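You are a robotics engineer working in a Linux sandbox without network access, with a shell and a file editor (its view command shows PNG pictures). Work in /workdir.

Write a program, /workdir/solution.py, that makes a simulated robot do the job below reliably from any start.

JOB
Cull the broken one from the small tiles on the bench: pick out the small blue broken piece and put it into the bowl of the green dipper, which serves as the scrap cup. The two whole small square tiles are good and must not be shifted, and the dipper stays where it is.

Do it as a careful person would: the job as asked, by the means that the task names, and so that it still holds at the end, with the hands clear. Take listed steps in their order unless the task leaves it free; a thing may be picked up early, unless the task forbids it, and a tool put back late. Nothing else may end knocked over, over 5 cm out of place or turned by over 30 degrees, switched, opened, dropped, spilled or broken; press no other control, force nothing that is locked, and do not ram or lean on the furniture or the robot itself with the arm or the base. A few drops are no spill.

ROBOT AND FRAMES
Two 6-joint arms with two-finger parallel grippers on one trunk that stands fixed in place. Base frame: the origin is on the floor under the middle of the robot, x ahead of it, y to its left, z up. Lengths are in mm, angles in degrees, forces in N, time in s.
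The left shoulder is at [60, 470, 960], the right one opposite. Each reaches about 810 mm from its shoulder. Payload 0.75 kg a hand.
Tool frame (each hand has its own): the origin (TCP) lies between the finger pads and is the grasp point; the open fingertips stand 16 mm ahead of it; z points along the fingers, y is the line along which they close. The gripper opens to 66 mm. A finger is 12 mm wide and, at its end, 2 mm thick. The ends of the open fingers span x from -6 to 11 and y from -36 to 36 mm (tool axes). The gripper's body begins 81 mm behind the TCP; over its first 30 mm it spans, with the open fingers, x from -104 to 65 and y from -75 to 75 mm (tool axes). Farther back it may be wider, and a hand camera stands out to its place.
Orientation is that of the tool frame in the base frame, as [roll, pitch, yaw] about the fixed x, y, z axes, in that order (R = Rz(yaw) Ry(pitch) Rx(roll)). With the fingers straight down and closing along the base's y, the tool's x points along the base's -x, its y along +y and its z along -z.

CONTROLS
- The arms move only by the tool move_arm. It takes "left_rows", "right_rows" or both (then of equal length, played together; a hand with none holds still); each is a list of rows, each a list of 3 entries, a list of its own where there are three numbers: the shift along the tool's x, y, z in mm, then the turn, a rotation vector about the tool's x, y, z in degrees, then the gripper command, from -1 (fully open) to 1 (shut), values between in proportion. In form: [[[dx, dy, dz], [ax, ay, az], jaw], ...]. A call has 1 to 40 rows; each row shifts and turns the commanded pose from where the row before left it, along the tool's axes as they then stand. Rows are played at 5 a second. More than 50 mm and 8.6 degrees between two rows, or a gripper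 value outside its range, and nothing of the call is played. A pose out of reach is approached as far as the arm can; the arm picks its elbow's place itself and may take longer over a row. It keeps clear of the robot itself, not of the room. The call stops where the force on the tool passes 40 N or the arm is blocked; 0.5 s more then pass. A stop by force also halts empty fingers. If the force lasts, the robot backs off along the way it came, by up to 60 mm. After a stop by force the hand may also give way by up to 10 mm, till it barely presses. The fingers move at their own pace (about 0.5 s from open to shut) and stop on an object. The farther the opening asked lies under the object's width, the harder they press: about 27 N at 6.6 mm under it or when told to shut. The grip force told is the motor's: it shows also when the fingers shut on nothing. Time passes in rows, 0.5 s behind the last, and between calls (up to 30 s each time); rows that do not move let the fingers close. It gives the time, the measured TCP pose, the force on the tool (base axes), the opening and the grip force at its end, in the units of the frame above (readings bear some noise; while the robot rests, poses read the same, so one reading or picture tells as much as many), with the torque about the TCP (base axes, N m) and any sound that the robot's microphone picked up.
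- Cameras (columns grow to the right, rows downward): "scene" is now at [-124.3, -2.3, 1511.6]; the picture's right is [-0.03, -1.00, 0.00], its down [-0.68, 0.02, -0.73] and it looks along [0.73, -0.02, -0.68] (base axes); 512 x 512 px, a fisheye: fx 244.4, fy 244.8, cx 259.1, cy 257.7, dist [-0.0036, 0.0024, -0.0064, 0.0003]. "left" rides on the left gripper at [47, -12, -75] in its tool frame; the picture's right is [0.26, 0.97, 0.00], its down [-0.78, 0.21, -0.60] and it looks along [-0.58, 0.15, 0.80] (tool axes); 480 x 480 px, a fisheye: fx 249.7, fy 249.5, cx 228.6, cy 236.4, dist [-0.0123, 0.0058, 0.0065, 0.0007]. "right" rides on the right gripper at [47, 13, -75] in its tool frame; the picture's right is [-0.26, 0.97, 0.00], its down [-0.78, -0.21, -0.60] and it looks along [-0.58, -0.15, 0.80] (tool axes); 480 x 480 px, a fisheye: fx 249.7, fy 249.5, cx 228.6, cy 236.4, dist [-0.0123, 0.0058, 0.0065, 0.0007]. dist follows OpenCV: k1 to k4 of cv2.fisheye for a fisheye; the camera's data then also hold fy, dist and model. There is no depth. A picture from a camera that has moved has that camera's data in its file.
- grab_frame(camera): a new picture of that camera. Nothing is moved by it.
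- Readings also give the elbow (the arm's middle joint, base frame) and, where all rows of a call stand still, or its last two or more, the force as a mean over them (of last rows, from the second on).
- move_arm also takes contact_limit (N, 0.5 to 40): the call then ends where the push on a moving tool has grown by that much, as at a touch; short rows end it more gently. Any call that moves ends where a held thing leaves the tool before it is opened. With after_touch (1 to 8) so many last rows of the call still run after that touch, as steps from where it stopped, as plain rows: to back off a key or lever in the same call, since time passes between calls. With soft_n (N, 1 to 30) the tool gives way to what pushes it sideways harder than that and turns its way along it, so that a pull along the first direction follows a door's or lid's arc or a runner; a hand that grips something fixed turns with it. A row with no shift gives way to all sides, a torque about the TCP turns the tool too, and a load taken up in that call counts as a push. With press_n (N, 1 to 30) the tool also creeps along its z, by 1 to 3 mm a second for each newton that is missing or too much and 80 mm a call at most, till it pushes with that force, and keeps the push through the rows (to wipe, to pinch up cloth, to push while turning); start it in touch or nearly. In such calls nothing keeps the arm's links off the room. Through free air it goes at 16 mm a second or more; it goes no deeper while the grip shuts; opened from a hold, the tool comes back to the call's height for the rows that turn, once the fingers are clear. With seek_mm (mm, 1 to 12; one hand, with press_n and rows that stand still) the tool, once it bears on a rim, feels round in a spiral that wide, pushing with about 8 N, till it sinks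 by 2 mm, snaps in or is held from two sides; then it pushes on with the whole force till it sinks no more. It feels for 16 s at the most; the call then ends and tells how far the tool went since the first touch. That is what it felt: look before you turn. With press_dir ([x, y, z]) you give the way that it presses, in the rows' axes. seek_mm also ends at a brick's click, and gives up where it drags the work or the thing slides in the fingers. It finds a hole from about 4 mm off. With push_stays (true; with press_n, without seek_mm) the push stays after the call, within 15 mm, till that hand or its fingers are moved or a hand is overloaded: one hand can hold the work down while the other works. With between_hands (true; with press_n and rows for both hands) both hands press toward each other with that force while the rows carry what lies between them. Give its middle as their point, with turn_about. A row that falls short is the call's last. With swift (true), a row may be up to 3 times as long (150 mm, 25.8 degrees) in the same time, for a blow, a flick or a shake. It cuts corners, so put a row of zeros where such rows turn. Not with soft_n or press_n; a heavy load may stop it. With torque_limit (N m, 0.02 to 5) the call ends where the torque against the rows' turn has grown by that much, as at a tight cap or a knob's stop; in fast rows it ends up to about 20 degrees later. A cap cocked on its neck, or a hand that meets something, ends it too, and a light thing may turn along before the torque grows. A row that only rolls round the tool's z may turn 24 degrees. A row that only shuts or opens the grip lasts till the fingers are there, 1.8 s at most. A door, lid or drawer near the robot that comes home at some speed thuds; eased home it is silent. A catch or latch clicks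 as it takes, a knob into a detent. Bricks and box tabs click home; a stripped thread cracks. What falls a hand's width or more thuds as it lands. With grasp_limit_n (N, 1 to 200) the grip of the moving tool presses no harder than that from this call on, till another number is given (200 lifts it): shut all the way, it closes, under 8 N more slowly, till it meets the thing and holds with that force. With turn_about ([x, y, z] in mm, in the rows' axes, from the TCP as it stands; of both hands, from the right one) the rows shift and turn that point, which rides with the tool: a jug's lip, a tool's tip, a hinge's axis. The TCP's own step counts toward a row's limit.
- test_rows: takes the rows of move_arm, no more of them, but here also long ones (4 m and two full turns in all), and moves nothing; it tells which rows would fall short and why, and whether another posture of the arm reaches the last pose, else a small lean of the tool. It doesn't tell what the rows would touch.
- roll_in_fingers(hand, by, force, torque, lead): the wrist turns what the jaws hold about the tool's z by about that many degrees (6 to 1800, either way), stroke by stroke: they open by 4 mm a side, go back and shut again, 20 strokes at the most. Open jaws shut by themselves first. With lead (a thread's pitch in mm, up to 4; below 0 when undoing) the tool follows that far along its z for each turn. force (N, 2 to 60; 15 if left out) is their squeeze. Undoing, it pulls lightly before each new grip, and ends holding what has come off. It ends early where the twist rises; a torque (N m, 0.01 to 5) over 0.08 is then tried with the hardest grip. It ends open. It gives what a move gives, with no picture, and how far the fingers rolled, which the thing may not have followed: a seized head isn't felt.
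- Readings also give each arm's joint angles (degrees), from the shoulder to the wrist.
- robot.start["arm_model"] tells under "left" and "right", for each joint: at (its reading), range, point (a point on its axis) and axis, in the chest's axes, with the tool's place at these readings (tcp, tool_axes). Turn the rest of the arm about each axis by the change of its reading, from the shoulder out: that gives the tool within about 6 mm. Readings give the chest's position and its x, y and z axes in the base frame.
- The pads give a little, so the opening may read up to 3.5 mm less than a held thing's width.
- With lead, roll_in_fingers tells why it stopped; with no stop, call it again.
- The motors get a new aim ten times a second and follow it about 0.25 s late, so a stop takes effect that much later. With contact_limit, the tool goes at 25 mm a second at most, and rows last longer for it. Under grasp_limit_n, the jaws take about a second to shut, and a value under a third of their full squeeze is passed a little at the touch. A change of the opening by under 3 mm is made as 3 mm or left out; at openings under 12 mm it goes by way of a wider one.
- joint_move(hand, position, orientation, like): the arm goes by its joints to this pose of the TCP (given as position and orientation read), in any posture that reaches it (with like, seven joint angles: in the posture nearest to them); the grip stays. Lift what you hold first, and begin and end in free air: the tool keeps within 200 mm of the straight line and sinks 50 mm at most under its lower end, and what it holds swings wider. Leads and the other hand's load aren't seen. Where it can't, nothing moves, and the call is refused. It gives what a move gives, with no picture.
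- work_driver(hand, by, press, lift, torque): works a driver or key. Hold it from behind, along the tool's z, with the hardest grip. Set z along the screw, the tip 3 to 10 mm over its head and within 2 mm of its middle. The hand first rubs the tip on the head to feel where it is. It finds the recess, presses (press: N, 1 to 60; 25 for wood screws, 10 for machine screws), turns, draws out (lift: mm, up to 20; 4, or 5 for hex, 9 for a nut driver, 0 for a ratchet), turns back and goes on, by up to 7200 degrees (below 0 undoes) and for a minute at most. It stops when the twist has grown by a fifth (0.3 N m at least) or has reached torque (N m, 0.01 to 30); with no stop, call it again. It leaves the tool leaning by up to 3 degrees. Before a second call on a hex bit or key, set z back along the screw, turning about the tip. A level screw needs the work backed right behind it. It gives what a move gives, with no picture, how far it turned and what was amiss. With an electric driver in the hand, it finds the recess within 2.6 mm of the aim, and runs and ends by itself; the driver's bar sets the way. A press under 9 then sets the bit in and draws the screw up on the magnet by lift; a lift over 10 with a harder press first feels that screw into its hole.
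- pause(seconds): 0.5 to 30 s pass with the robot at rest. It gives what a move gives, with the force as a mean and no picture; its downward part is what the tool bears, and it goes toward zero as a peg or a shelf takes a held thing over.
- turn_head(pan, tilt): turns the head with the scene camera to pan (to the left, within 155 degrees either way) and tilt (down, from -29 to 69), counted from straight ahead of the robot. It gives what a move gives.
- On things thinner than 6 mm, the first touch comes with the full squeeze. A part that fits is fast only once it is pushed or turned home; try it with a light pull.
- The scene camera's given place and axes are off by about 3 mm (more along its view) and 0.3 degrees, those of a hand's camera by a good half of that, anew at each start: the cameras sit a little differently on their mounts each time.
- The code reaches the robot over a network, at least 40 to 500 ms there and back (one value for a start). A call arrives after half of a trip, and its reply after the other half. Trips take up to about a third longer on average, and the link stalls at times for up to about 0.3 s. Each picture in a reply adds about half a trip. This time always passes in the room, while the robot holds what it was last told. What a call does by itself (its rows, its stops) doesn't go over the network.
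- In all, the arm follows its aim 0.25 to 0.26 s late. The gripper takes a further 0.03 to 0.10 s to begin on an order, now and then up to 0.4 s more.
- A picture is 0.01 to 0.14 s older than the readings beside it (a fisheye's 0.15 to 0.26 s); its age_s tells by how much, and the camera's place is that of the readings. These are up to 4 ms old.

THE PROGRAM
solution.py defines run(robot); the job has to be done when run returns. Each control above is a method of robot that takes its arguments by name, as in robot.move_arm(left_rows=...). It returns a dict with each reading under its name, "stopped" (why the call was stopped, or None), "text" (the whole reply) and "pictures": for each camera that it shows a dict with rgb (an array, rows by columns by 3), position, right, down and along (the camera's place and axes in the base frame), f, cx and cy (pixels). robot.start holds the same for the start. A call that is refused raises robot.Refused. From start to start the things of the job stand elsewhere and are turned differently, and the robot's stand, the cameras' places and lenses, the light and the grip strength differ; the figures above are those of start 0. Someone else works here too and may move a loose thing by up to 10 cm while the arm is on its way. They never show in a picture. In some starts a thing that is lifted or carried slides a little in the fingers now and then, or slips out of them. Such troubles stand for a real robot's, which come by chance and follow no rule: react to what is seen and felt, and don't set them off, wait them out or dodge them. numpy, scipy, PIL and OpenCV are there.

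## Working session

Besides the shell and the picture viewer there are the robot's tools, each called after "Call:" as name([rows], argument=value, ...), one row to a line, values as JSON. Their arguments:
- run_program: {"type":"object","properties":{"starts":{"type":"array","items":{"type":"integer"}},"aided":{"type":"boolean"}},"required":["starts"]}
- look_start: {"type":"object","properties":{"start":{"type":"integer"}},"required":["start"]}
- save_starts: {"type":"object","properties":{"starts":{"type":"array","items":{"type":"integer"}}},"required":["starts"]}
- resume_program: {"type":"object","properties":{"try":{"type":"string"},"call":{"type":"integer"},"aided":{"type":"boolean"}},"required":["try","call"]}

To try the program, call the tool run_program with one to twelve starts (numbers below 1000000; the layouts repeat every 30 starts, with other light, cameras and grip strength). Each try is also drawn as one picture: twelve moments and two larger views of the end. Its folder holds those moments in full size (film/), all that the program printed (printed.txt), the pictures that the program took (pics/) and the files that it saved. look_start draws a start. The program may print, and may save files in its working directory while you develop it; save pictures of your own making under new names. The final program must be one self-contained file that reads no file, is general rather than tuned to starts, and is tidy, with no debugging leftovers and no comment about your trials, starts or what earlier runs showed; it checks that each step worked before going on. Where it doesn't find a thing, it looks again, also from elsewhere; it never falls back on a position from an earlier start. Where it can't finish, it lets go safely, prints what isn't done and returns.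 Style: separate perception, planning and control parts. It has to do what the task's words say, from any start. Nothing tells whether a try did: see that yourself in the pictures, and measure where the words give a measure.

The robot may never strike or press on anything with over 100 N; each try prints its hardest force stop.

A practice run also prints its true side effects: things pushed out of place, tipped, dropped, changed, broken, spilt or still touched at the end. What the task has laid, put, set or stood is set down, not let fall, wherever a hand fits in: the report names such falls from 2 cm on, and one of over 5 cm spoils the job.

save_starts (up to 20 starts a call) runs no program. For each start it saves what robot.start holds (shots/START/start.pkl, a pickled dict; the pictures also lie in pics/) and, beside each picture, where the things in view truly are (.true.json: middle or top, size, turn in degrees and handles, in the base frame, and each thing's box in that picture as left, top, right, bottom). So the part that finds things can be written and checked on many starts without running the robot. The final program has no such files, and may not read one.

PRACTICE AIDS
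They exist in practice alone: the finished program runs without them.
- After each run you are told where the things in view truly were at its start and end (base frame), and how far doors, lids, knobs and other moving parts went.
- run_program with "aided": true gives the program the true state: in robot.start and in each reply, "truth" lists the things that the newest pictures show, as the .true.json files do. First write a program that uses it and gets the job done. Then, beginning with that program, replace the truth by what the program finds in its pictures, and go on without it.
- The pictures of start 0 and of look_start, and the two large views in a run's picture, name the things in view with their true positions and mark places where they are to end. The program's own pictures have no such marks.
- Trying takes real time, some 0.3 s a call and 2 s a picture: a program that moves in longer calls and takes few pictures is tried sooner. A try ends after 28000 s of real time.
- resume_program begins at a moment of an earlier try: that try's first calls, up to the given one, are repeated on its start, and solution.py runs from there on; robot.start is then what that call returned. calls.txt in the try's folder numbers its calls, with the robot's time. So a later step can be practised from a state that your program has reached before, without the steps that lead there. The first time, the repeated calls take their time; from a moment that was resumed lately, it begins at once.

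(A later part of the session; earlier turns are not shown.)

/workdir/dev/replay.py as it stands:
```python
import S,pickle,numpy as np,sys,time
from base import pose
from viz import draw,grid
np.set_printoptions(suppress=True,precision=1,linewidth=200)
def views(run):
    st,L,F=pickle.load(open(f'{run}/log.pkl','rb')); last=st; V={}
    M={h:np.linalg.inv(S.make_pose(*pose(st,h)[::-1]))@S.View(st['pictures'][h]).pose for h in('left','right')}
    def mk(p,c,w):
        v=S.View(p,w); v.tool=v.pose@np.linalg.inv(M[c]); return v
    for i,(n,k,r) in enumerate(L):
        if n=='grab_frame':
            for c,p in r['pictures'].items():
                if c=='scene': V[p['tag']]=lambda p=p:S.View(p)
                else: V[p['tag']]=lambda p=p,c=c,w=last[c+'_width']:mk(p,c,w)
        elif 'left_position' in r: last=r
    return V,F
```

```bash
cd /workdir/dev; cat p2_plan.py
```

```text
# ----------------------------------------------------------------------------------
# Planning
# ----------------------------------------------------------------------------------

LOOKING_Z = 975.0
HANDOVER_Z = 995.0
TRAVEL_Z = 1020.0
EDGE_OPENING = 60.0
FACE_OPENING = 52.0
RELEASE_PLAY = 7.0
TIP_CLEARANCE = 6.0
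FLOOR_GAP = 6.0
BODY_ROOM = 24.0
FOREARM_ROOM = 62.0
ROOM_IN_RESERVE = 18.0
LEAST_SPARE = 9.0  # of the arm's reach
EASY_SPARE = 26.0  # with less, the joints' friction reads as a large force on the tool
DETOUR_COST = 120.0  # of a grip from which the piece has to be laid down and taken again

# The hand behind its fingers, in the tool frame: knuckles, rail, camera and the box opposite.
HAND_BODY = np.array([(0, y, -55) for y in (-65, 65)]
                     + list(itertools.product((-22, 22), (-75, -38, 0, 38, 75), (-81, -111)))
                     + list(itertools.product((65,), (-20, 20), (-70, -100)))
                     + list(itertools.product((-104, -65), (-22, 22), (-85, -130))), float)


class Surroundings:
    """What the arms keep clear of, as upright blocks with rounded corners."""

    # Each block: x, y, half length, half width, heading, corner radius, top.
    BENCH = np.array([(0, 0, 2000, 2000, 0, 0, BENCH_Z)])
    # Measured from the middle of the stacked tiles.
    WORKPLACE = np.array([
        (0, 0, 50, 50, 0, 0, TILES_Z),                       # the tiles
        (288, -5, 164, 328, 0, 0, 974),                      # the upturned tray
        (250, -40, 0, 0, 0, 170, 998),                       # the lid on it
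        (110, -67, 125, 13, 1.13, 0, 1015),                  # the stick on the lid
        (330, 100, 160, 400, 0, 0, 1050),                    # the things farther back
        (33, 577, 0, 0, 0, 210, 997),                        # the basin
        (-25, 404, 55, 5, -0.17, 12, 1068),                  # its handle
        (-62, 430, 0, 0, 0, 16, 1091)])                      # the ladle in it

    def __init__(self):
        self.tiles = None
        self.blocks = self.fixed = self.BENCH

    def place_tiles(self, tiles):
        self.tiles = tiles
        self.blocks = self.fixed = np.vstack([self.BENCH, self.WORKPLACE + np.r_[tiles[:2], np.zeros(5)]])

    def place_dipper(self, bowl):
        belly, lean = transform(bowl, -BELLY_DEPTH * UP), bowl[:3, 2] * (1, 1, 0)
        handle = belly + 85 * unit(lean)
        self.blocks = np.vstack([
            self.fixed,
            (*belly[:2], 0, 0, 0, BOWL_RADIUS + 3, bowl[2, 3] + MOUTH_RADIUS * np.linalg.norm(lean)),
            (*handle[:2], 60, 14, np.arctan2(lean[1], lean[0]), 0, BENCH_Z + 40)])

    def clearance(self, points, first_block=0):
        """How far each point is from the nearest block."""
        x, y, length, width, heading, radius, top = self.blocks[first_block:].T
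        local = ((points[:, :1] - x) + 1j * (points[:, 1:2] - y)) * np.exp(-1j * heading)
        beside = self._outside(np.abs(local.real) - length, np.abs(local.imag) - width) - radius
        return self._outside(beside, points[:, 2:] - top).min(1)

    @staticmethod
    def _outside(a, b):
        return np.hypot(np.maximum(a, 0), np.maximum(b, 0)) + np.minimum(np.maximum(a, b), 0)


class Kinematics:
    """Tells how comfortably an arm, elbow up, reaches a pose of its tool."""

    def __init__(self, model, chest, surroundings):
        shoulder, elbow, wrist = np.array(model["point"])[[1, 3, 5]]
        self.surroundings = surroundings
        self.shoulder = shoulder + chest
        self.side = np.sign(shoulder[1])
        self.upper = np.linalg.norm(elbow - shoulder)
        self.fore = np.linalg.norm(wrist - elbow)
        self.hand = np.linalg.norm(model["tcp"] - wrist)

    def _links(self, tool):
        """From shoulder to wrist, the elbow's axis, and the forearm's direction."""
        to_wrist = tool[:3, 3] - self.hand * tool[:3, 2] - self.shoulder
        span, across = np.linalg.norm(to_wrist), unit(np.cross(UP, to_wrist))
        cosine = min((span ** 2 + self.fore ** 2 - self.upper ** 2) / (2 * span * self.fore), 1)
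        forearm = (cosine * to_wrist + np.sqrt(1 - cosine ** 2) * np.cross(across, to_wrist)) / span
        return to_wrist, across, forearm

    def posture(self, tool):
        """Reach to spare in mm, and the wrist's twist, bend and roll in degrees."""
        to_wrist, across, forearm = self._links(tool)
        hinge = unit(np.cross(forearm, tool[:3, 2]))
        twist = np.arctan2(np.cross(across, hinge) @ forearm, across @ hinge)
        roll = np.arctan2(np.cross(hinge, tool[:3, 1]) @ tool[:3, 2], hinge @ tool[:3, 1])
        bend = angle_between(forearm, tool[:3, 2])
        return (self.upper + self.fore - np.linalg.norm(to_wrist), *np.degrees([twist, bend, roll]))

    def room(self, tool):
        """How much more room than they need the hand's body and the forearm have."""
        to_wrist, _, forearm = self._links(tool)
        along = self.shoulder + to_wrist - np.linspace(0, self.fore, 16)[:, None] * forearm
        return (self.surroundings.clearance(transform(tool, HAND_BODY)).min() - BODY_ROOM,
                self.surroundings.clearance(along).min() - FOREARM_ROOM)

    def passes(self, poses):
        """Whether the arm gets through these poses, if need be with less room than it likes."""
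        return all(min(self.room(pose)) > -ROOM_IN_RESERVE for pose in poses)

    def margins(self, tool, spare_wanted):
        """How far the pose is from each of the arm's limits and from the things around."""
        spare, twist, bend, roll = self.posture(tool)
        return np.r_[spare - spare_wanted, 75 - abs(twist), bend - 22, 118 - bend, 160 - abs(roll),
                     self.room(tool)]

    def strain(self, tool, spare_wanted=25):
        """Zero for a pose well within reach and clear of things, growing with what it lacks."""
        return np.maximum(-self.margins(tool, spare_wanted), 0).sum()

    def awkwardness(self, tool):
        """By how many degrees the wrist leaves the range where it can follow any small correction."""
        _, twist, bend, roll = self.posture(tool)
        return np.maximum([abs(twist) - 50, 42 - bend, abs(roll) - 135], 0)

    def within_reach(self, tool, spare=EASY_SPARE):
        """The pose, drawn towards the shoulder if the arm would have less reach to spare."""
        to_wrist = self._links(tool)[0]
        excess = np.linalg.norm(to_wrist) - (self.upper + self.fore - spare)
        return nudged(tool, -unit(to_wrist) * max(excess, 0))

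    def turning_points(self, start, goal):
        """Poses on the way that keep the wrist from rolling through its end stop."""
        first, last = self.posture(start)[3], self.posture(goal)[3]
        if abs(last - first) < 120:
            return []
        z = unit(start[:3, 2] + goal[:3, 2])
        middle = make_pose(axes_from(z, start[:3, 0]), (start[:3, 3] + goal[:3, 3]) / 2)
        roll = np.radians((first + last) / 2 - self.posture(middle)[3])
        return [nudged(middle, rotation=z * roll)]

    def path(self, start, goals, pace):
        """Poses at most pace mm apart that lead through the goals, easing off at each."""
        poses = []
        for goal in goals:
            shift, swing = (goal - start)[:3, 3], turn_between(start, goal)
            count = max(np.linalg.norm(shift) / pace, np.degrees(np.linalg.norm(swing)) / 8)
            share = np.linspace(0, 1, int(np.ceil(1.25 * count)) + 2)[1:]
            share -= 0.25 * np.sin(2 * np.pi * share) / (2 * np.pi)
            spare = np.clip(min(self.posture(start)[0], self.posture(goal)[0]), LEAST_SPARE, EASY_SPARE)
            poses += [self.within_reach(nudged(start, shift * s, swing * s), spare) for s in share]
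            start = poses[-1]
        return poses

    def outward(self, place):
        """The level direction from the shoulder to a place."""
        return unit((place - self.shoulder) * (1, 1, 0))

    def leaning(self, place, lean, roll):
        """Tool axes that lean away from the shoulder; unrolled, the camera is on the near side."""
        outward = self.outward(place)
        return axes_from(outward * np.sin(lean) - UP * np.cos(lean), -outward) @ turn(UP * roll)

    def parking_pose(self):
        return make_pose(axes_from(-UP, -AHEAD), (280, 270 * self.side, 1140))


@dataclass
class Grip:
    """A tool pose in the piece's frame, and whether it takes the faces or the edges."""
    pose: np.ndarray
    by_faces: bool

    def width(self):
        return np.ptp(PIECE_CORNERS @ PIECE_NORMALS[0 if self.by_faces else 2])

    def opening(self):
        return FACE_OPENING if self.by_faces else EDGE_OPENING

    def seated(self, held):
        """The piece's pose in the tool frame once the pads have squared and centred it."""
        normal = held[:3, :3] @ PIECE_NORMALS[0 if self.by_faces else 2]
        held = nudged(held, rotation=turn_onto(normal, LEFT * np.sign(normal[1])))
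        across = transform(held, PIECE_CORNERS)[:, 1]
        return nudged(held, -LEFT * (across.min() + across.max()) / 2)


def backed_off(tool, gap):
    return nudged(tool, -gap * tool[:3, 2])


def raised_to(tool, z):
    return nudged(tool, UP * max(z - tool[2, 3], 0))


def finger_points(opening):
    """Points along the edges of both fingers, in the tool frame."""
    back = np.arange(0, 72, 3.0)
    half_width, thickness = finger_section(back)
    return np.vstack([np.column_stack([PAD_X + edge * half_width,
                                       side * (opening / 2 + outer * thickness),
                                       FINGER_TIP - back])
                      for side in (-1, 1) for edge in (-1, 1) for outer in (0, 1)])


def edge_grip(face, camera_side, lean, slant):
    """Across the long side and the blunt corner, the fingertips just short of the far face."""
    z = np.array([-np.sin(lean), 0, -face * np.cos(lean)])
    rotation = turn(AHEAD * face * slant) @ axes_from(z, AHEAD * camera_side)
    pose = make_pose(rotation, (10.0, 4.2, 0) - rotation @ (PAD_X, 0, FINGER_TIP - 6))
    lowest = (transform(pose, finger_points(EDGE_OPENING))[:, 2] * face).min()
    return Grip(nudged(pose, UP * face * (TIP_CLEARANCE - PIECE_THICKNESS / 2 - lowest)), False)


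def face_grip(camera_side, heading=np.radians(14)):
    """On both faces, from the wide end, the fingertips just short of the centre of mass."""
    z = np.array([np.cos(heading), np.sin(heading), 0])
    rotation = axes_from(z, np.cross(UP, z) * camera_side)
    return Grip(make_pose(rotation, (0, 1, 0) - rotation @ (PAD_X, 0, FINGER_TIP + 5)), True)


def cheapest(options):
    """The best of options that each begin with their cost."""
    return min(options, key=lambda option: option[0])


def plan_route(kinematics, start, goal, held):
    """Poses that lead up, across and down, just high enough to pass over everything, or None."""
    tips = finger_points(FULL_OPENING)[::24]
    if held is not None:
        tips = np.vstack([tips, transform(held, PIECE_CORNERS)])
    options = []
    for z in np.arange(TRAVEL_Z, 1200, 25):
        first, last = (kinematics.within_reach(raised_to(end, z)) for end in (start, goal))
        stops = [first, *kinematics.turning_points(first, last), last]
        room = min(min(*kinematics.room(pose), kinematics.surroundings.clearance(transform(pose, tips)).min() - 25)
                   for pose in kinematics.path(stops[0], stops[1:], 25))
        options.append((0.05 * z - min(room, 10), stops + [goal]))
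        if room > 10:
            break
    route = cheapest(options)[1]
    return route if kinematics.passes(kinematics.path(route[0], route[1:], 25)) else None


def plan_viewpoint(kinematics, place, look=0):
    """The cost of a tool pose from which the hand's camera looks down on a place, and the pose.

    Each further look prefers another side for the camera.
    """
    sides = (LEFT * kinematics.side, -AHEAD, -LEFT * kinematics.side)
    options = []
    for lean, side, rise in itertools.product(np.radians(np.arange(15, 56, 5)), range(3), (0, 25, 50, 75)):
        z = kinematics.leaning(place, lean, 0)[:, 2]
        tool = make_pose(axes_from(z, sides[side]), place + z * (LOOKING_Z + rise - place[2]) / z[2])
        options.append((kinematics.strain(tool) + 10 * lean + 0.2 * rise + 12 * (side != look), tool))
    return cheapest(options)


def plan_overviews(kinematics):
    """Tool poses from which the hand's camera sees much of the bench."""
    rotation = axes_from(0.35 * AHEAD - UP, LEFT * kinematics.side)
    return [make_pose(rotation, (470, y * kinematics.side, 1130)) for y in (130, 0)]


def plan_bowl_views(kinematics, bowl):
    """The cost of two tool poses side by side that see into the bowl past the fingers, and the poses."""
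    sights = 210 * unit([(-0.12, across * kinematics.side, 1) for across in (0.45, -0.33)])
    options = []
    for lean, roll in itertools.product(np.radians(np.arange(0, 51, 10)), np.radians(np.arange(-150, 151, 30))):
        rotation = kinematics.leaning(bowl[:3, 3], lean, roll)
        tools = [make_pose(rotation, bowl[:3, 3] - rotation @ (sight + CAMERA)) for sight in sights]
        slant = angle_between(-rotation @ sights.sum(0), bowl[:3, 2])
        low = max(990 - min(tool[2, 3] for tool in tools), 0)
        options.append((sum(map(kinematics.strain, tools)) + low + 25 * slant + 4 * abs(roll), tools))
    return cheapest(options)


def leaves_room_for_taker(held, degrees_to_spare=0):
    """Whether a hand that holds the piece so by its edges stays clear of the wide end."""
    return np.degrees(np.arcsin(held[2, 0])) < 3 - degrees_to_spare


def possible_grips(piece):
    """Each grip from above with its cost: by the edges if the piece lies, by the faces if it stands."""
    if abs(piece[2, 2]) > 0.7:
        for camera_side, lean, slant in itertools.product((-1, 1), range(-45, 46, 5), (-5, 0, 5)):
            grip = edge_grip(np.sign(piece[2, 2]), camera_side, *np.radians([lean, slant]))
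            detour = not leaves_room_for_taker(np.linalg.inv(grip.pose), 15)
            yield abs(lean - 15) + abs(slant) + DETOUR_COST * detour, grip
    else:
        for camera_side, heading in itertools.product((-1, 1), range(0, 360, 10)):
            grip = face_grip(camera_side, np.radians(heading))
            lean = np.degrees(angle_between((piece @ grip.pose)[:3, 2], -UP))
            if lean < 50:
                yield lean / 2 + np.ptp(PIECE_CORNERS @ grip.pose[:3, 0]), grip


def plan_pick(kinematics, piece):
    """The cost and the grip for lifting the piece from where it rests."""
    piece, options = levelled(piece), []
    for cost, grip in possible_grips(piece):
        tool = piece @ grip.pose
        strain = kinematics.strain(tool) + kinematics.strain(backed_off(tool, 45))
        fingers = transform(tool, finger_points(grip.opening()))
        cramp = max(-kinematics.surroundings.clearance(fingers, 1).min(), 0)
        options.append((cost + 3 * strain + 3 * cramp + abs(kinematics.posture(tool)[3]) / 10, grip))
    return cheapest(options)


def plan_laying_down(kinematics, picker, held, grip):
    """A tool pose that leaves the piece flat on a clear spot, where the picker can take it again."""
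    surroundings = kinematics.surroundings
    spots = list(itertools.product(surroundings.tiles[0] + np.arange(-30, 50, 25), range(-270, 131, 20)))
    outline = np.vstack([transform(held, PIECE_CORNERS), finger_points(grip.opening())[::5]])
    # Set down aslant, the piece sinks onto a face when the fingers open.
    if grip.by_faces:
        downs = [(0, (0, side * 0.7, 1)) for side in (-1, 1)]
    else:
        downs = [(abs(tilt), turn(LEFT * np.radians(tilt)) @ held[:3, 2] * np.sign(held[2, 2]))
                 for tilt in (-22, 0, 22)]
    options = []
    for (cost, down), yaw in itertools.product(downs, np.radians(np.arange(0, 360, 24))):
        rotation = turn(UP * yaw) @ turn(turn_onto(down, -UP))
        piece = make_pose(rotation) @ held
        face = np.sign(piece[2, 2])
        flat = turn(turn_onto(face * piece[:3, 2], UP)) @ piece[:3, :3]
        height = BENCH_Z + 3 - transform(piece, PIECE_CORNERS)[:, 2].min()
        taking = edge_grip(face, 1, np.radians(25), 0).pose
        for x, y in spots:
            tool = make_pose(rotation, (x - piece[0, 3], y - piece[1, 3], height))
            spot = make_pose(flat, (x, y, BENCH_Z + PIECE_THICKNESS / 2))
            cramp = max(15 - surroundings.clearance(transform(tool, outline), 1).min(), 0)
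            far = max(25 - picker.posture(spot @ taking)[0], 0)
            options.append((cost + 8 * cramp + 6 * kinematics.strain(tool, 15) + 2 * far, tool, spot))
    options.sort(key=lambda option: option[0])
    return cheapest((cost + plan_pick(picker, spot)[0], tool) for cost, tool, spot in options[:25])[1]


def room_for_fingers(rim, opening):
    """How far each point of the rim (in the tool frame) is from the outside of the fingers."""
    half_width, thickness = finger_section(np.maximum(FINGER_TIP - rim[:, 2], 0))
    beyond = np.column_stack([np.abs(rim[:, 0] - PAD_X) - half_width,
                              np.abs(rim[:, 1]) - opening / 2 - thickness, rim[:, 2] - FINGER_TIP])
    return np.linalg.norm(np.maximum(beyond, 0), axis=1) + np.minimum(beyond[:, :2].max(1), 0)


def room_for_corners(corners, way):
    """How far each corner (in the bowl's frame) passes inside the rim on its way in."""
    crossing = (corners - corners[:, 2:] * way / way[2])[:, :2]
    slant = unit(crossing) @ way[:2] / way[2]
    return (MOUTH_RADIUS - np.linalg.norm(crossing, axis=1)) / np.hypot(1, slant)


def floor_gap(points):
    """How far each point (in the bowl's frame) is from the floor and the lower wall."""
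    section = np.column_stack([np.hypot(points[:, 0], points[:, 1]), points[:, 2]])
    inward = unit(np.diff(BOWL_INSIDE, axis=0))[:, ::-1] * (1, -1)
    gap = ((section[:, None] - BOWL_INSIDE[1:]) * inward).sum(2).min(1)
    return np.maximum(gap, points[:, 2] + 25)


@dataclass
class Lowering:
    """Where the tool lets go, the straight way there, the piece's depth and its room at the rim."""
    tool: np.ndarray
    way: np.ndarray
    depth: float
    room: float
    cost: float = 0.0
    parameters: np.ndarray = None

    def short_of(self, gap):
        return nudged(self.tool, -gap * self.way)


def plan_lowering(kinematics, bowl, held, width, earlier=None, rotation=None):
    """A deep and roomy place in the bowl, or None.

    With an earlier plan, the new one keeps near it; with a rotation too, the tool
    keeps these axes and the earlier way.
    """
    corners = transform(held, PIECE_CORNERS)
    to_bowl, outward = np.linalg.inv(bowl), kinematics.outward(bowl[:3, 3])
    sideways = unit(np.cross(UP, bowl[:3, 2]))
    belly = transform(bowl, -BELLY_DEPTH * UP)
    free = rotation is None

    # x: the piece's place in the bowl, the room left, the tool's lean and roll, the way's lean.
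    def lowering(x):
        if free:
            axes = axes_from(np.array([x[4], x[5], -60]), -outward) @ turn(UP * x[6] / 60)
            way = axes @ unit([x[7], x[8], 60])
        else:
            axes, way = rotation, earlier.way
        tool = make_pose(axes, transform(bowl, x[:3]) - axes @ held[:3, 3])
        return Lowering(tool, way, -bowl[2, :3] @ x[:3], x[3])

    def margins(x):
        plan = lowering(x)
        inside = to_bowl @ plan.tool
        placed = transform(inside, corners)
        rim = transform(np.linalg.inv(inside), RIM)
        passing = np.vstack([rim + gap * plan.way @ plan.tool[:3, :3] for gap in (0, 25)])
        values = [room_for_fingers(passing, width + RELEASE_PLAY) - plan.room,
                  room_for_corners(placed, plan.way @ bowl[:3, :3]) - plan.room,
                  floor_gap(placed) - FLOOR_GAP]
        if free:
            values += [kinematics.margins(plan.short_of(gap), 22) for gap in (0, 45, 90)]
        return np.concatenate(values)

    def cost(x):
        # The round-bottomed dipper rolls if the piece comes to lie to one side of its handle.
        aside = (transform(bowl, x[:3]) - belly) @ sideways
        value = bowl[2, :3] @ x[:3] - 8 * x[3] + 0.32 * x[3] ** 2 + 0.08 * aside ** 2
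        if free:
            value += ((x[4:6] - 12 * outward[:2]) ** 2).sum() / 250 + x[6] ** 2 / 6000 + x[7:] @ x[7:] / 100
            # The camera has to see into the mouth all the way.
            camera = transform(to_bowl @ lowering(x).tool, CAMERA)
            value += 60 * max(angle_between(camera, UP) - 0.7, 0) ** 2
        return value

    starts = [np.r_[0, 0, -20, 2, 25 * outward[:2], roll, 0, 0] for roll in (-150, -80, 0, 80, 150)]
    bounds = [(-20, 20), (-20, 20), (-45, 10), (1, 13), (-90, 90), (-90, 90), (-180, 180), (-25, 25), (-25, 25)]
    if not free:
        starts, bounds = [(0, 0, -10, 2), (0, 0, -25, 2)], bounds[:4]
    elif earlier is not None:
        starts = [earlier.parameters, np.r_[0, 0, -20, 2, earlier.parameters[4:7], 0, 0]]
        bounds[6] = earlier.parameters[6] + np.array([-30, 30])
    found = [minimize(cost, x, method="SLSQP", bounds=bounds, constraints={"type": "ineq", "fun": margins},
                      options={"maxiter": 50, "ftol": 0.01, "eps": 0.02}).x for x in starts]
    x = min(found, key=lambda x: cost(x) - 20 * min(margins(x).min(), 0))
    return replace(lowering(x), cost=cost(x), parameters=x) if margins(x).min() > -2 else None


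def plan_takings(both_kinematics, bowl):
    """For each arm, the face grips that get the piece deep enough into the bowl, each after its cost."""
    plans = [[(plan_lowering(kinematics, bowl, np.linalg.inv(grip.pose), grip.width()), grip)
              for grip in (face_grip(-1), face_grip(1))] for kinematics in both_kinematics]
    deepest = max((plan.depth for each in plans for plan, _ in each if plan), default=0)
    return [[(plan.cost, grip) for plan, grip in each if plan and plan.depth >= min(deepest, 10)]
            for each in plans]


def plan_handover(giver, taker, held, takings):
    """The giving tool's pose and the taking grip: low over the bench and easy for both wrists."""
    along = unit((0, -taker.side, -0.9))
    below = unit(np.cross(along, AHEAD) * -taker.side)
    usual = make_pose(axes_from(below * np.sign(held[2, 2]), along),
                      (giver.surroundings.tiles[0], -20 * taker.side, HANDOVER_Z))
    freedom = Doubt((3, 8, 2), (3, 3, 3), np.eye(3))

    def residuals(x, grip):
        piece = freedom.apply(usual, x)
        giving, taking = piece @ np.linalg.inv(held), piece @ grip.pose
        margins = np.r_[giver.margins(giving, 30), taker.margins(taking, 45),
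                        taker.margins(backed_off(taking, 80), 15)] - 10
        return np.r_[x, np.minimum(margins, 0), giver.awkwardness(giving) / 3, taker.awkwardness(taking) / 2]

    options = []
    for cost, grip in takings:
        result = least_squares(residuals, np.zeros(6), args=(grip,), max_nfev=25)
        options.append((cost + result.cost / 5, freedom.apply(usual, result.x) @ np.linalg.inv(held), grip))
    return cheapest(options)[1:]
```

```bash
cd /workdir/dev; cat p3_ctrl.py; cat shim.py; cat inject.py
```

```text
# ----------------------------------------------------------------------------------
# Control
# ----------------------------------------------------------------------------------

ATTEMPTS = 12
TRIES_WITH_A_GRIP = 3
LEEWAYS = (0, 0, 0.7, 1.4, 2)  # how much more a hand may be off at each try to line it up


class Setback(Exception):
    """A step did not work; the job is taken up again from how things stand."""


def require(condition, complaint):
    if not condition:
        raise Setback(complaint)


def sure(sighting, quality=0.5):
    return sighting is not None and sighting.quality >= quality


class Arm:
    """One arm: remembers what it was told, reads where it got to."""

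    def __init__(self, robot, name, surroundings):
        self.robot, self.name = robot, name
        self.kinematics = Kinematics(robot.start["arm_model"][name], robot.start["chest position"], surroundings)
        self._read(robot.start)
        self.mount = np.linalg.inv(self.pose) @ View(robot.start["pictures"][name]).pose
        self.aim = self.pose.copy()
        self.jaw = -1.0
        self.grip = None
        self.held = None  # the piece's pose in the tool frame
        self.tries = 0  # to deliver the piece with this grip
        self.way_in = None  # while the hand is in among things: the direction it came in by
        self.opening_in = FULL_OPENING  # and the opening that there is room for
        self.wound_up = False  # a joint has run into its end stop

    def _read(self, reply):
        angles = reply[self.name + "_orientation"]
        self.pose = make_pose(Rotation.from_euler("xyz", angles, degrees=True).as_matrix(),
                              reply[self.name + "_position"])
        self.opening = reply[self.name + "_width"]

    def _play(self, rows):
        for first in range(0, len(rows), 40):
            try:
                reply = self.robot.move_arm(**{self.name + "_rows": rows[first:first + 40]})
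                self._read(reply)
                trouble = reply["stopped"]
            except self.robot.Refused as refusal:
                trouble = refusal
            if trouble:
                self.aim = self.pose.copy()
                raise Setback(f"the {self.name} arm was stopped: {trouble}")
        # Rows that the arm could not follow are lost.
        if "out of reach" in reply["text"] or distance(self.aim, self.pose) > 40:
            self.aim = self.pose.copy()
        if "at its end" in reply["text"] and not self.wound_up:
            self.wound_up = True
            raise Setback(f"a joint of the {self.name} arm is at its end")

    def _still(self, count):
        return [[[0, 0, 0], [0, 0, 0], self.jaw]] * count

    def move(self, *goals, pace=30.0):
        """Go through these poses in straight lines, at most pace mm a row, and come to rest."""
        rows = []
        for pose in self.kinematics.path(self.aim, goals, pace):
            step = np.linalg.inv(self.aim) @ pose
            turned = Rotation.from_matrix(step[:3, :3]).as_rotvec(degrees=True)
            rows.append([step[:3, 3].tolist(), turned.tolist(), self.jaw])
            self.aim = pose
        self._play(rows + self._still(1))

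    def travel(self, goal, *onward):
        """Go to a pose over whatever is in the way, gently if the piece is held."""
        route = plan_route(self.kinematics, self.aim, goal, self.held)
        require(route is not None, f"the {self.name} arm has no clear way")
        self.move(*route, *onward, pace=35 if self.held is None else 20)

    def creep(self, goal, pace=10.0, tolerance=1.5, tries=4):
        """Go to a nearby pose slowly, allowing for the way the soft joints trail their aim."""
        for _ in range(tries):
            if distance(self.pose, goal) < tolerance:
                break
            self.move(nudged(self.aim, (goal - self.pose)[:3, 3], turn_between(self.pose, goal)), pace=pace)

    def advance(self, goal):
        """Go on till level with a pose, in ever shorter steps so as not to overshoot, the last ones straight."""
        way = self.pose[:3, 2]
        for _ in range(10):
            rest = (goal - self.pose)[:3, 3]
            if rest @ way < 1.2:
                break
            self.move(nudged(self.aim, 0.65 * rest if rest @ way > 4 else 2.5 * way), pace=10)

    def set_opening(self, opening):
        self.jaw = float(np.clip(1 - 2 * opening / FULL_OPENING, -1, 1))
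        self._play(self._still(3))

    def take(self, grip, piece):
        """Shut the fingers on the piece, which stands at this pose."""
        held = np.linalg.inv(self.pose) @ piece
        self.set_opening(0)
        require(-5 < self.opening - grip.width() < 3, f"the {self.name} hand did not get a proper grip")
        self.grip, self.held, self.tries = grip, grip.seated(held), 0

    def holds(self):
        return self.grip is not None and self.opening > self.grip.width() / 2

    def require_hold(self):
        require(self.holds(), f"the piece slipped out of the {self.name} hand")

    def let_go(self):
        self.grip = self.held = None
        self.set_opening(self.opening_in)

    def look(self):
        view = View(self.robot.grab_frame(camera=self.name)["pictures"][self.name], self.opening, self.held)
        self.pose = view.tool = view.pose @ np.linalg.inv(self.mount)
        return view

    def check_hold(self):
        """Make sure that the piece is still held, and see how far it has slid."""
        self.require_hold()
        view = self.look()
        seen = track_held_piece(view)
        if sure(seen, 0.68):
            self.held = view.held = np.linalg.inv(view.tool) @ seen.pose
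        return view

    def back_out(self):
        if self.way_in is not None:
            way, self.way_in, self.opening_in = self.way_in, None, FULL_OPENING
            self.move(nudged(self.aim, -80 * way), pace=15)

    def park(self):
        parking = self.kinematics.parking_pose()
        if distance(self.pose, parking) > 30:
            self.travel(parking)

    def unwind(self):
        """Get back to the arm's usual posture, well above everything."""
        self.move(raised_to(self.aim, 1160), pace=20)
        parking = self.kinematics.parking_pose()
        angles = Rotation.from_matrix(parking[:3, :3]).as_euler("xyz", degrees=True)
        try:
            self._read(self.robot.joint_move(
                hand=self.name, position=parking[:3, 3].tolist(), orientation=angles.tolist(),
                like=list(self.robot.start[self.name + "_joint angles"])))
        except self.robot.Refused as refusal:
            raise Setback(f"the {self.name} arm could not be unwound: {refusal}") from None
        self.aim, self.wound_up = self.pose.copy(), False

    def withdraw(self):
        """Get clear of everything and out of the head's sight; a held piece stays over the bench."""
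        if not self.holds() and (self.grip is not None or self.opening < self.opening_in - 3):
            self.let_go()
        self.back_out()
        if self.wound_up:
            self.unwind()
        if self.holds():
            self.move(raised_to(self.aim, TRAVEL_Z + 50), pace=20)
        else:
            self.park()


class Approach:
    """An open hand on its way to a grip on the piece, which it follows with its camera."""

    def __init__(self, arm, grip, piece, track):
        self.arm, self.grip, self.piece, self.track = arm, grip, piece, track
        arm.set_opening(grip.opening())

    def goal(self, gap):
        tool = self.piece @ self.grip.pose
        # Turning the wrist shifts the reading errors, so small turns are left out.
        if np.degrees(np.linalg.norm(turn_between(tool, self.arm.pose))) < (5 if self.grip.by_faces else 3):
            tool[:3, :3] = self.arm.pose[:3, :3]
        return backed_off(tool, gap)

    def is_within(self, gap, tolerance):
        """Look again, and tell whether the tool is as near as this to its goal, along its own axes."""
        seen = self.track(self.arm.look(), self.piece)
        require(sure(seen) and distance(seen.pose, self.piece) < 30, "the piece is no longer where it was")
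        self.piece = seen.pose
        miss = transform(np.linalg.inv(self.goal(gap)), self.arm.pose[:3, 3])
        log('      gap', gap, 'miss', miss.round(1))  # DEV
        return (np.abs(miss) < tolerance).all()

    def line_up(self, *gaps):
        """Stop at each of these gaps from the grip, and correct till the fingers are in line."""
        for gap in gaps:
            for leeway in LEEWAYS:
                self.arm.way_in, self.arm.opening_in = self.goal(gap)[:3, 2], self.grip.opening()
                self.arm.creep(self.goal(gap))
                if self.is_within(gap, np.add((3.5, 3, 3.5), (gap / 12, gap / 12, gap / 4)) + leeway):
                    break
            else:
                raise Setback(f"the {self.arm.name} hand could not be lined up with the piece")

    def come_down(self):
        """Near what the piece rests on the fingers only go straight in; a miss is put right from higher up."""
        for leeway in LEEWAYS[1:]:
            self.line_up(25, 12)
            self.arm.advance(self.goal(0))
            if self.is_within(0, np.add((6, 6, 3), leeway)):
                return
            self.arm.move(backed_off(self.arm.aim, 45), pace=15)
        raise Setback(f"the {self.arm.name} hand did not come down beside the piece")

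    def take(self):
        self.arm.take(self.grip, self.piece)


class Job:
    """The steps of the job, each of which checks its own result."""

    def __init__(self, robot):
        self.robot = robot
        self.surroundings = Surroundings()
        self.arms = [Arm(robot, name, self.surroundings) for name in ("right", "left")]
        self.bowl = None
        self.lifted = False  # the piece has been off the tiles
        self.takings = {}  # for each arm, the face grips with which it reaches into the bowl

    def other(self, arm):
        return self.arms[arm is self.arms[0]]

    def holder(self):
        return next((arm for arm in self.arms if arm.holds()), None)

    def movable_arms(self):
        """The arms that may move about: while one holds the piece over the bench, only that one."""
        return self.arms if self.holder() is None else [self.holder()]

    def withdraw(self):
        for arm in sorted(self.arms, key=Arm.holds):
            arm.withdraw()

    def overviews(self):
        """Pictures of the bench: from the head first, then from the hands."""
        for pan, tilt in ((0, 45), (-25, 55), (25, 35)):
            self.robot.turn_head(pan=pan, tilt=tilt)
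            yield View(self.robot.grab_frame(camera="scene")["pictures"]["scene"])
        for arm in self.movable_arms():
            self.other(arm).park()
            for viewpoint in plan_overviews(arm.kinematics):
                arm.travel(viewpoint)
                yield arm.look()

    def search(self, spot, name):
        """The first place that is spotted in the overviews."""
        place = next((place for place in map(spot, self.overviews()) if place is not None), None)
        require(place is not None, f"the {name} is not seen")
        return place

    def survey_bowl(self):
        """Measure the bowl from two sides with a hand's camera; tells whether the piece is in it."""
        upright = make_pose(position=self.search(spot_bowl, "dipper"))
        known = self.bowl if self.bowl is not None and distance(self.bowl, upright) < 30 else upright
        self.surroundings.place_dipper(known)
        _, viewpoints, arm = cheapest((*plan_bowl_views(arm.kinematics, known), arm)
                                      for arm in self.movable_arms())
        self.other(arm).park()
        views = []
        for viewpoint in viewpoints:
            arm.travel(viewpoint)
            views.append(arm.look())
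        seen = find_bowl(views, upright, 25, 22)
        require(sure(seen), "the bowl's mouth cannot be made out")
        self.bowl = seen.pose
        self.surroundings.place_dipper(self.bowl)
        return self.lifted and self.holder() is None and any(piece_in_bowl(view, self.bowl) for view in views)

    def spots_piece_elsewhere(self):
        """Whether the head, with the hands out of its sight, spots the piece away from the bowl."""
        self.withdraw()
        place = spot_piece(next(self.overviews()), 0.1)
        return place is not None and np.linalg.norm((place - self.bowl[:3, 3])[:2]) > 2 * MOUTH_RADIUS

    def track_bowl(self, view, quality):
        """Follow the bowl's place as this hand sees it; its tilt stays as surveyed."""
        seen = find_bowl([view], self.bowl, 12, 2.5)
        require(sure(seen, quality) and distance(seen.pose, self.bowl) < 40, "the bowl is no longer where it was")
        self.bowl = make_pose(self.bowl[:3, :3], seen.pose[:3, 3])

    def view_piece(self, arm, place):
        """The pose of the piece that was spotted at a place, from near by."""
        self.other(arm).park()
        for look in range(3):
            arm.travel(plan_viewpoint(arm.kinematics, place, look)[1])
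            view = arm.look()
            seen = find_resting_piece(view, place)
            if sure(seen, 0.7 - 0.05 * look) and np.linalg.norm((seen.pose[:3, 3] - place)[:2]) < 45:
                return seen.pose
            place = spot_piece(view)
            require(place is not None, "the piece is no longer where it was spotted")
        raise Setback("the piece could not be made out from near by")

    def picking(self, arm, piece):
        """The cost of this arm's lifting the piece, with what follows from it, the grip and the arm."""
        cost, grip = plan_pick(arm.kinematics, piece)
        lowering_arm = arm if grip.by_faces else self.other(arm)
        return cost + (0 if self.takings[lowering_arm] else DETOUR_COST), grip, arm

    def pick(self):
        """Find the piece and lift it with the arm that suits best."""
        self.withdraw()
        place = self.search(spot_piece, "piece")
        viewer = min(self.arms, key=lambda arm: plan_viewpoint(arm.kinematics, place)[0])
        piece = self.view_piece(viewer, place)
        _, grip, arm = cheapest(self.picking(arm, piece) for arm in self.arms)
        if arm is not viewer:
            piece = self.view_piece(arm, piece[:3, 3])
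            _, grip = plan_pick(arm.kinematics, piece)
        tool = piece @ grip.pose
        require(arm.kinematics.posture(tool)[0] > 0, "the piece is out of reach")
        require(min(arm.kinematics.room(tool)) > -2 * BODY_ROOM, "there is no room for the hand at the piece")
        require(not lies_in_bowl(piece, self.bowl), "the piece seems to be in the bowl already")
        if np.degrees(np.linalg.norm(turn_between(tool, arm.pose))) > 45:
            arm.travel(backed_off(tool, 80))
        approach = Approach(arm, grip, piece, track_resting_piece)
        approach.line_up(45)
        approach.come_down()
        approach.take()
        arm.way_in, self.lifted = -UP, True
        arm.move(nudged(arm.aim, (-10, 0, 75)), pace=25)
        arm.way_in = None
        arm.require_hold()

    def lay_down(self, arm):
        """Leave the held piece on a clear spot of the bench."""
        picker = next((each for each in self.arms if self.takings.get(self.other(each))), arm)
        tool = plan_laying_down(arm.kinematics, picker.kinematics, arm.held, arm.grip)
        arm.travel(nudged(tool, UP * 40))
        arm.way_in, arm.opening_in = tool[:3, 2], arm.grip.opening()
        arm.creep(tool, tries=2)
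        arm.let_go()
        arm.withdraw()

    def hand_over(self, giver):
        taker = self.other(giver)
        giving, grip = plan_handover(giver.kinematics, taker.kinematics, giver.held, self.takings[taker])
        giver.travel(nudged(giving, UP * 15))
        giver.creep(giving, tolerance=6)
        giver.check_hold()
        piece = giver.pose @ giver.held
        above = piece[:3, 2] * np.sign(piece[2, 2])
        viewpoint = nudged(backed_off(piece @ grip.pose, 85), above * 40)
        taker.travel(backed_off(viewpoint, 60), viewpoint)
        taker.way_in = viewpoint[:3, 2]
        seen = track_piece(taker.look(), piece, 15, 5)
        require(sure(seen), "the taking hand does not see the piece")
        approach = Approach(taker, grip, seen.pose, lambda view, piece: track_piece(view, piece, 5, 3))
        approach.line_up(60, 30, 0)
        approach.take()
        taker.way_in, giver.way_in, giver.opening_in = None, giver.pose[:3, 2], FULL_OPENING
        giver.let_go()
        giver.withdraw()

    def lowering(self, arm, *earlier):
        plan = plan_lowering(arm.kinematics, self.bowl, arm.held, arm.grip.width(), *earlier)
        require(plan is not None, "there is no way into the bowl")
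        log('      plan', round(plan.depth, 1), round(plan.parameters[3], 1), np.round(arm.kinematics.posture(plan.tool)), np.round(arm.kinematics.room(plan.tool)))  # DEV
        return plan

    def set_in_bowl(self, arm, plan):
        arm.travel(plan.short_of(95))
        self.track_bowl(arm.check_hold(), 0.25)
        plan = self.lowering(arm, plan)
        arm.way_in, arm.opening_in = plan.way, arm.grip.width() + RELEASE_PLAY
        arm.move(plan.short_of(85), pace=20)
        for gap in (70, 45, 20):
            for leeway in LEEWAYS:
                arm.creep(plan.short_of(gap), tries=3)
                self.track_bowl(arm.check_hold(), 0.3)
                plan = self.lowering(arm, plan, arm.pose[:3, :3])
                miss = arm.pose[:3, 3] - plan.short_of(gap)[:3, 3]
                log('      gap', gap, 'miss', (miss @ arm.pose[:3, :3]).round(1))  # DEV
                if np.linalg.norm(np.cross(miss, plan.way)) < 3.5 + leeway:
                    break
            else:
                raise Setback("the piece could not be lined up with the bowl")
        arm.creep(plan.tool, tries=3)
        find_bowl([arm.look()], self.bowl, 12, 2.5)  # DEV
        arm.let_go()
        arm.back_out()
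        arm.set_opening(FULL_OPENING)
        view = arm.look()
        self.track_bowl(view, 0.3)
        require(piece_in_bowl(view, self.bowl), "the piece is not seen in the bowl")

    def deliver(self):
        """Get the held piece into the bowl, or else lay it down for a better grip."""
        arm = self.holder()
        arm.check_hold()
        arm.tries += 1
        if arm.tries <= TRIES_WITH_A_GRIP:
            if not arm.grip.by_faces and self.takings[self.other(arm)] and leaves_room_for_taker(arm.held):
                self.hand_over(arm)
                arm = self.other(arm)
            plan = arm.grip.by_faces and plan_lowering(arm.kinematics, self.bowl, arm.held, arm.grip.width())
            if plan and plan.depth > 0 and plan.room > 3:
                self.set_in_bowl(arm, plan)
                return
        self.lay_down(arm)
        raise Setback("the piece had to be laid down, to be taken another way")

    def attempt(self):
        """Do what is left of the job."""
        self.withdraw()
        if self.surroundings.tiles is None:
            self.surroundings.place_tiles(self.search(spot_tiles, "stack of tiles"))
        if self.survey_bowl() and not self.spots_piece_elsewhere():
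            return
        self.takings = dict(zip(self.arms, plan_takings([arm.kinematics for arm in self.arms], self.bowl)))
        require(any(self.takings.values()), "neither arm reaches into the bowl")
        if self.holder() is None:
            self.pick()
        self.deliver()
        require(not self.spots_piece_elsewhere(), "the piece is seen outside the bowl")

    def clear_hands(self):
        """Leave the piece on the bench if it is still held, and park both arms."""
        self.withdraw()
        if self.holder() is not None:
            self.lay_down(self.holder())


def succeeds(step, tries):
    for _ in range(tries):
        try:
            step()
            return True
        except Setback as setback:
            print(f"Setback: {setback}.")
    return False


def run(robot):
    job = Job(robot)
    done = succeeds(job.attempt, ATTEMPTS)
    if not succeeds(job.clear_hands, 3):
        print("Not done: the hands could not be brought clear.")
    print("The broken piece lies in the dipper's bowl." if done
          else "Not done: the broken piece is not in the dipper's bowl.")


# ---- development shim ----
import pickle as _pk, traceback as _tb
from PIL import Image as _Im
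_DEV=open('dev.txt','w')
import builtins as _b
def log(*a): _b.print(*a,file=_DEV,flush=True)
def print(*a): _b.print(f'[{_N[0]}]',*a); log('>>>',*a)
_LOG=[]; _IMS=[]; _N=[0]; _FITS=[]
def _draw(view,place,pieces=(),mouths=(),text='',reach=75,size=300):
    c=CloseUp(view,np.array(place,float),reach); im=(255*np.clip(c.rgb/255,0,1)**.85).astype(np.uint8); k=size/im.shape[0]
    im=cv2.resize(im,(size,size),interpolation=cv2.INTER_CUBIC)
    P=lambda X:(((c.project(X)+.5)*k-.5)*16).astype(np.int32)
    for T,col in zip(pieces,[(255,0,0),(255,255,0)]):
        if T is None: continue
        q=P(transform(T,PIECE_CORNERS))
        cv2.polylines(im,[q[:4],q[4:]]+[q[[i,i+4]] for i in range(4)],True,col,1,cv2.LINE_AA,4)
    a=np.linspace(0,6.283,60)
    for T,col in zip(mouths,[(255,0,255),(255,255,0)]):
        if T is None: continue
        cv2.polylines(im,[P(transform(T,np.c_[np.cos(a),np.sin(a),0*a]*MOUTH_RADIUS)),P(transform(T,[[0,0,0],[0,0,-63]]))],True,col,1,cv2.LINE_AA,4)
    cv2.putText(im,text,(3,14),0,.45,(0,0,0),3);cv2.putText(im,text,(3,14),0,.45,(255,255,0),1)
    return im
def _wrap(name,kind):
    f=globals()[name]
    def g(view,*a):
        if name=='track_held_piece': g0=view.held; guess=view.tool@g0
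        else: g0=guess=a[0]
        r=f(view,*a); a=a[1:]
        if name=='find_bowl':
            for v in view[:-1]:
                _FITS.append((name,v.tag,g0,a,r and r.pose,-1)); _IMS.append(_draw(v,guess[:3,3],mouths=[r and r.pose],text=v.tag,reach=70))
            view=view[-1]
            if r: log('        tilt %.0f to %.0f'%(np.degrees(np.arccos(r.pose[2,2])),np.degrees(np.arctan2(r.pose[1,2],r.pose[0,2]))))
        pl=guess if guess.ndim==1 else guess[:3,3]
        T=None if r is None else r.pose; q=-1 if r is None else r.quality
        _FITS.append((name,view.tag,g0,a,T,q))
        log(f'   [{view.tag}] {name} q={q:.2f}',None if T is None else (T[:3,3].round(1),(T[:3,3]-pl).round(1)),'' if T is None or guess.ndim==1 else np.degrees(turn_between(guess,T)).round(1))
        _IMS.append(_draw(view,pl if T is None else T[:3,3],**{kind:[T]},text=f'{view.tag} {name[:10]} {q:.2f}',reach=55 if kind=='pieces' else 70))
        return r
    globals()[name]=g
_wrap('find_resting_piece','pieces');_wrap('track_resting_piece','pieces');_wrap('track_held_piece','pieces');_wrap('track_piece','pieces');_wrap('find_bowl','mouths')
_vi=View.__init__
def _vinit(s,p,*a,**k): _vi(s,p,*a,**k); s.tag=p.get('tag','?')
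View.__init__=_vinit
class _Spy:
    def __init__(s,r): s._r=r; s.start=r.start; s.Refused=r.Refused
    def __getattr__(s,n):
        f=getattr(s._r,n)
        def g(**k):
            r=f(**k); _N[0]+=1
            for c,p in r.get('pictures',{}).items(): p['tag']=f'{_N[0]}{c[0]}'
            _LOG.append((n,k,r))
            for t in r.get('truth',[]) if n=='grab_frame' else []:
                if t['name'] in('green dipper','broken tile piece'): log('        TRUE',t['name'][:6],t['centre'],t.get('yaw'),t.get('tilt'))
            if n=='move_arm':
                for h in('left','right'):
                    if h+'_rows' in k: log(f' {_N[0]} t={r["clock"]} {h} n={len(k[h+"_rows"])}',r[h+'_position'],'F',r[h+'_force'],'w',r[h+'_width'],r[h+'_finger_force'],'q',np.round(r[h+'_joint angles']).astype(int)[[0,1,3,4,5,6]],r['stopped'] or '',[l for l in r['text'].split('\n') if 'reach' in l or 'clear' in l] or '',{a:b for a,b in r.items() if 'sound' in a or 'heard' in a} or '')
            return r
        return g
_run=run
def run(robot):
    try: _run(_Spy(robot))
    except Exception: print(_tb.format_exc()); raise
    finally:
        _pk.dump((robot.start,_LOG,_FITS),open('log.pkl','wb'))
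        if _IMS:
            ims=_IMS+[np.zeros_like(_IMS[0])]*(-len(_IMS)%6)
            _Im.fromarray(np.vstack([np.hstack(ims[i:i+6]) for i in range(0,len(ims),6)])).save('fits.png')

def _wrap2(name):
    f=globals()[name]
    def g(view,*a):
        r=f(view,*a); log(f'   [{view.tag}] {name}',None if r is None else r.round()); return r
    globals()[name]=g
_wrap2('spot_tiles');_wrap2('spot_piece');_wrap2('spot_bowl')

# ---- fault injection (development only) ----
_MODES='@MODES@'
_S={'mode':None,'done':False,'arm':None}
def _once(m):
    if _S['mode']==m and not _S['done']:
        _S['done']=True; print('INJECT',m); return True
def _drop(arm):
    arm._play([[[0,0,0],[0,0,0],-.9]]*3); arm._play(arm._still(3))
_play0=Arm._play
def _play(s,rows):
    if _S['arm'] is s and len(rows)>10:
        _S['arm']=None; k=int(len(rows)*_S['at'])
        if _S['mode'] in 'BD':
            rows=[[d,a,-.9 if k<=i<k+3 else j] for i,(d,a,j) in enumerate(rows)]
        else:
            s.robot.move_arm(**{s.name+'_rows':s._still(4)},grasp_limit_n=1); _play0(s,rows)
            s._read(s.robot.move_arm(**{s.name+'_rows':s._still(4)},grasp_limit_n=200)); return
    _play0(s,rows)
Arm._play=_play
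_ho=Job.hand_over
def _hand_over(s,g):
    if _once('A'): _drop(g)
    if _once('B') or _once('H'): _S['arm']=g
    _ho(s,g)
    if _once('C'): _drop(s.other(g))
    if _once('D') or _once('I'): _S['arm']=s.other(g)
    if _once('E'): s.bowl=nudged(s.bowl,_S['d']*(55+45*_S['at']))
    if _once('F'): s.bowl=nudged(s.bowl,_S['d']*(15+35*_S['at']))
Job.hand_over=_hand_over
_cd=Approach.come_down
def _come_down(s):
    if _once('G'): s.piece=nudged(s.piece,_S['d']*(10+25*_S['at']))
    _cd(s)
Approach.come_down=_come_down
_run2=run
def run(robot):
    r=np.random.default_rng(int(robot.start['pictures']['scene']['rgb'].sum()))
    a=r.uniform(1.6,4.7); _S.update(mode=_MODES[r.integers(len(_MODES))],at=r.uniform(.3,.9),d=np.array([np.cos(a),np.sin(a),0]))
    _run2(robot)
```

```bash
cd /workdir/dev; cat t48.py; cat t41.py; cat t45.py; cat t8.py | head -40; ls ../runs | tail -40
```

```text
from replay import *
from t41 import truth
import glob
S.log=lambda *a:None
for run in sorted(glob.glob('../runs/013*')+glob.glob('../runs/014*')+glob.glob('../runs/015*')):
    V,F=views(run)
    st,L,F=pickle.load(open(run+'/log.pkl','rb')); s=int(run.split('start')[1])
    O=np.array(truth(s)['small diamond tile']['centre']); P=S.make_pose(S.turn(S.UP*-np.pi/2),(O[0]-1,O[1]-.5,891))
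    fs=[]
    for f in F:
        if f[0]=='track_resting_piece' and f[4] is not None: fs.append(f)
        elif fs and f[0]=='track_held_piece': break
    out=''
    for f in fs[1:5]:
        v=V[f[1]](); T=P@np.linalg.inv(f[4])@v.tool
        dense=S.transform(T,[(x,y,z) for x in(-22,0,22) for y in(-75,75) for z in (-81,-96)]); dd=np.hypot(dense[:,0]-O[0]-250,dense[:,1]-O[1]+40)-170
        i=dd.argmin(); out+='| lid %4.1f z %4.0f sl %.0f/%.0f '%(dd[i],dense[i,2],np.degrees(np.arcsin(T[0,2])),np.degrees(np.arcsin(v.tool[0,2])))
    a,b=int(fs[0][1][:-1]),int(fs[-1][1][:-1])
    fz=[r['right_force'][2]-0.3*(r['right_force'][0]*.8+r['right_force'][1]*.6) for n,k,r in L[a:b] if n=='move_arm']
    print(run[8:],'Fz %4.1f'%max(fz),out)
from replay import *
import glob,json,os
def truth(s):
    return {t['name']:t for f in glob.glob(f'../shots/{s%30}/pics/*.true.json') for t in json.load(open(f))['things']}
if __name__=='__main__':
  print(truth(0).keys())
  for s in range(30):
    th=truth(s); p=th['broken tile piece']; o=th['small diamond tile']
    print(s,np.array(p['centre'])-o['centre'],p['yaw'],o['yaw'],o['centre'],p.get('size'))
  for run in sorted(glob.glob('../runs/01*')):
    st,L,F=pickle.load(open(run+'/log.pkl','rb')); s=int(run.split('start')[1])
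    f=[f for f in F if f[0]=='track_resting_piece' and f[4] is not None]
    if f: T=f[0][4]; print(run[8:],np.degrees(np.arctan2(T[1,0],T[0,0])).round(1),T[2,2].round(2),truth(s)['broken tile piece']['yaw'])
from t8 import *
S.log=lambda *a:None
from collections import Counter
C=Counter()
for s in (0,2,4,7,13):
    B,O=bowl(s)
    for ex in(-10,0,8,20):
        SUR.place_tiles(O+(ex,0,0)); SUR.place_dipper(B); out=[]
        for yaw in(-93,-86,-80):
          P=S.make_pose(S.turn(S.UP*np.radians(yaw)),(O[0],O[1],891))
          for h in('right','left'):
            c,g=S.plan_pick(K[h],P); T=P@g.pose; out.append('%s c%3.0f z%s'%(h[0],c,np.degrees(np.arcsin(T[:2,2])).round()))
        print(O[:2],ex,*out)
import S,pickle,numpy as np,json,glob,time,sys
np.set_printoptions(suppress=True,precision=0,linewidth=200)
st=pickle.load(open('../shots/0/start.pkl','rb'))
SUR=S.Surroundings()
K={h:S.Kinematics(st['arm_model'][h],st['chest position'],SUR) for h in('left','right')}
po=lambda h,T:np.array(K[h].posture(T)).round()
def bowl(s):
    th={t['name']:t for f in glob.glob(f'../shots/{s}/pics/*.true.json') for t in json.load(open(f))['things']}
    d=th['green dipper'];yaw=np.radians(d['yaw']);t=np.radians(d['tilt']);h=np.array([np.cos(yaw),np.sin(yaw),0]); n=h*np.sin(t)+[0,0,np.cos(t)]
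    C=np.array(d['centre'])-49.5*(h*np.cos(t)-[0,0,np.sin(t)])+33*n; B=S.make_pose(S.axes_from(n,S.AHEAD),C)
    O=np.array(th['small diamond tile']['centre']); SUR.place_tiles(O); SUR.place_dipper(B); return B,O
if __name__=='__main__':
  for s in range(30):
    B,O=bowl(s); C=B[:3,3]; n=B[:3,2]; side=S.unit(np.cross(S.UP,n)); hd=S.unit(n*(1,1,0))
    print(s,C[:2]-O[:2],'%.0f'%np.degrees(np.arctan2(n[1],n[0])),end=' '); t0=time.time()
    for h,cs in(('left',-1),('left',1)):
        H=np.linalg.inv(S.face_grip(cs).pose);l=S.plan_lowering(K[h],B,H,18)
        if l is None: print('| none',end=' '); continue
        T=l.tool; P=T@H
        print('| c%4.0f d%3.0f r%3.0f lean %2.0f roll %4.0f view %2.0f along %3.0f'%(l.cost,l.depth,l.parameters[3],np.degrees(np.arccos(-T[2,2])),po(h,T)[3],np.degrees(S.angle_between(S.transform(T,S.CAMERA)-C,n)),(P[:3,3]-C)@hd),np.array(K[h].room(T)),end=' ')
    c,ts=S.plan_bowl_views(K['left'],S.make_pose(position=C)); print('V %.0f'%c,po('left',ts[0])[3],'t%.1f'%(time.time()-t0))
010_start68
010_start69
010_start70
010_start87
013_start71
013_start72
013_start73
013_start74
013_start75
013_start76
013_start77
013_start78
013_start79
013_start80
013_start81
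013_start82
014_start147
014_start163
014_start168
014_start83
014_start84
014_start85
014_start86
014_start88
014_start89
014_start90
014_start91
014_start93
015_start180
015_start182
015_start184
015_start187
015_start189
015_start191
015_start193
015_start195
015_start197
015_start199
015_start201
015_start206
```

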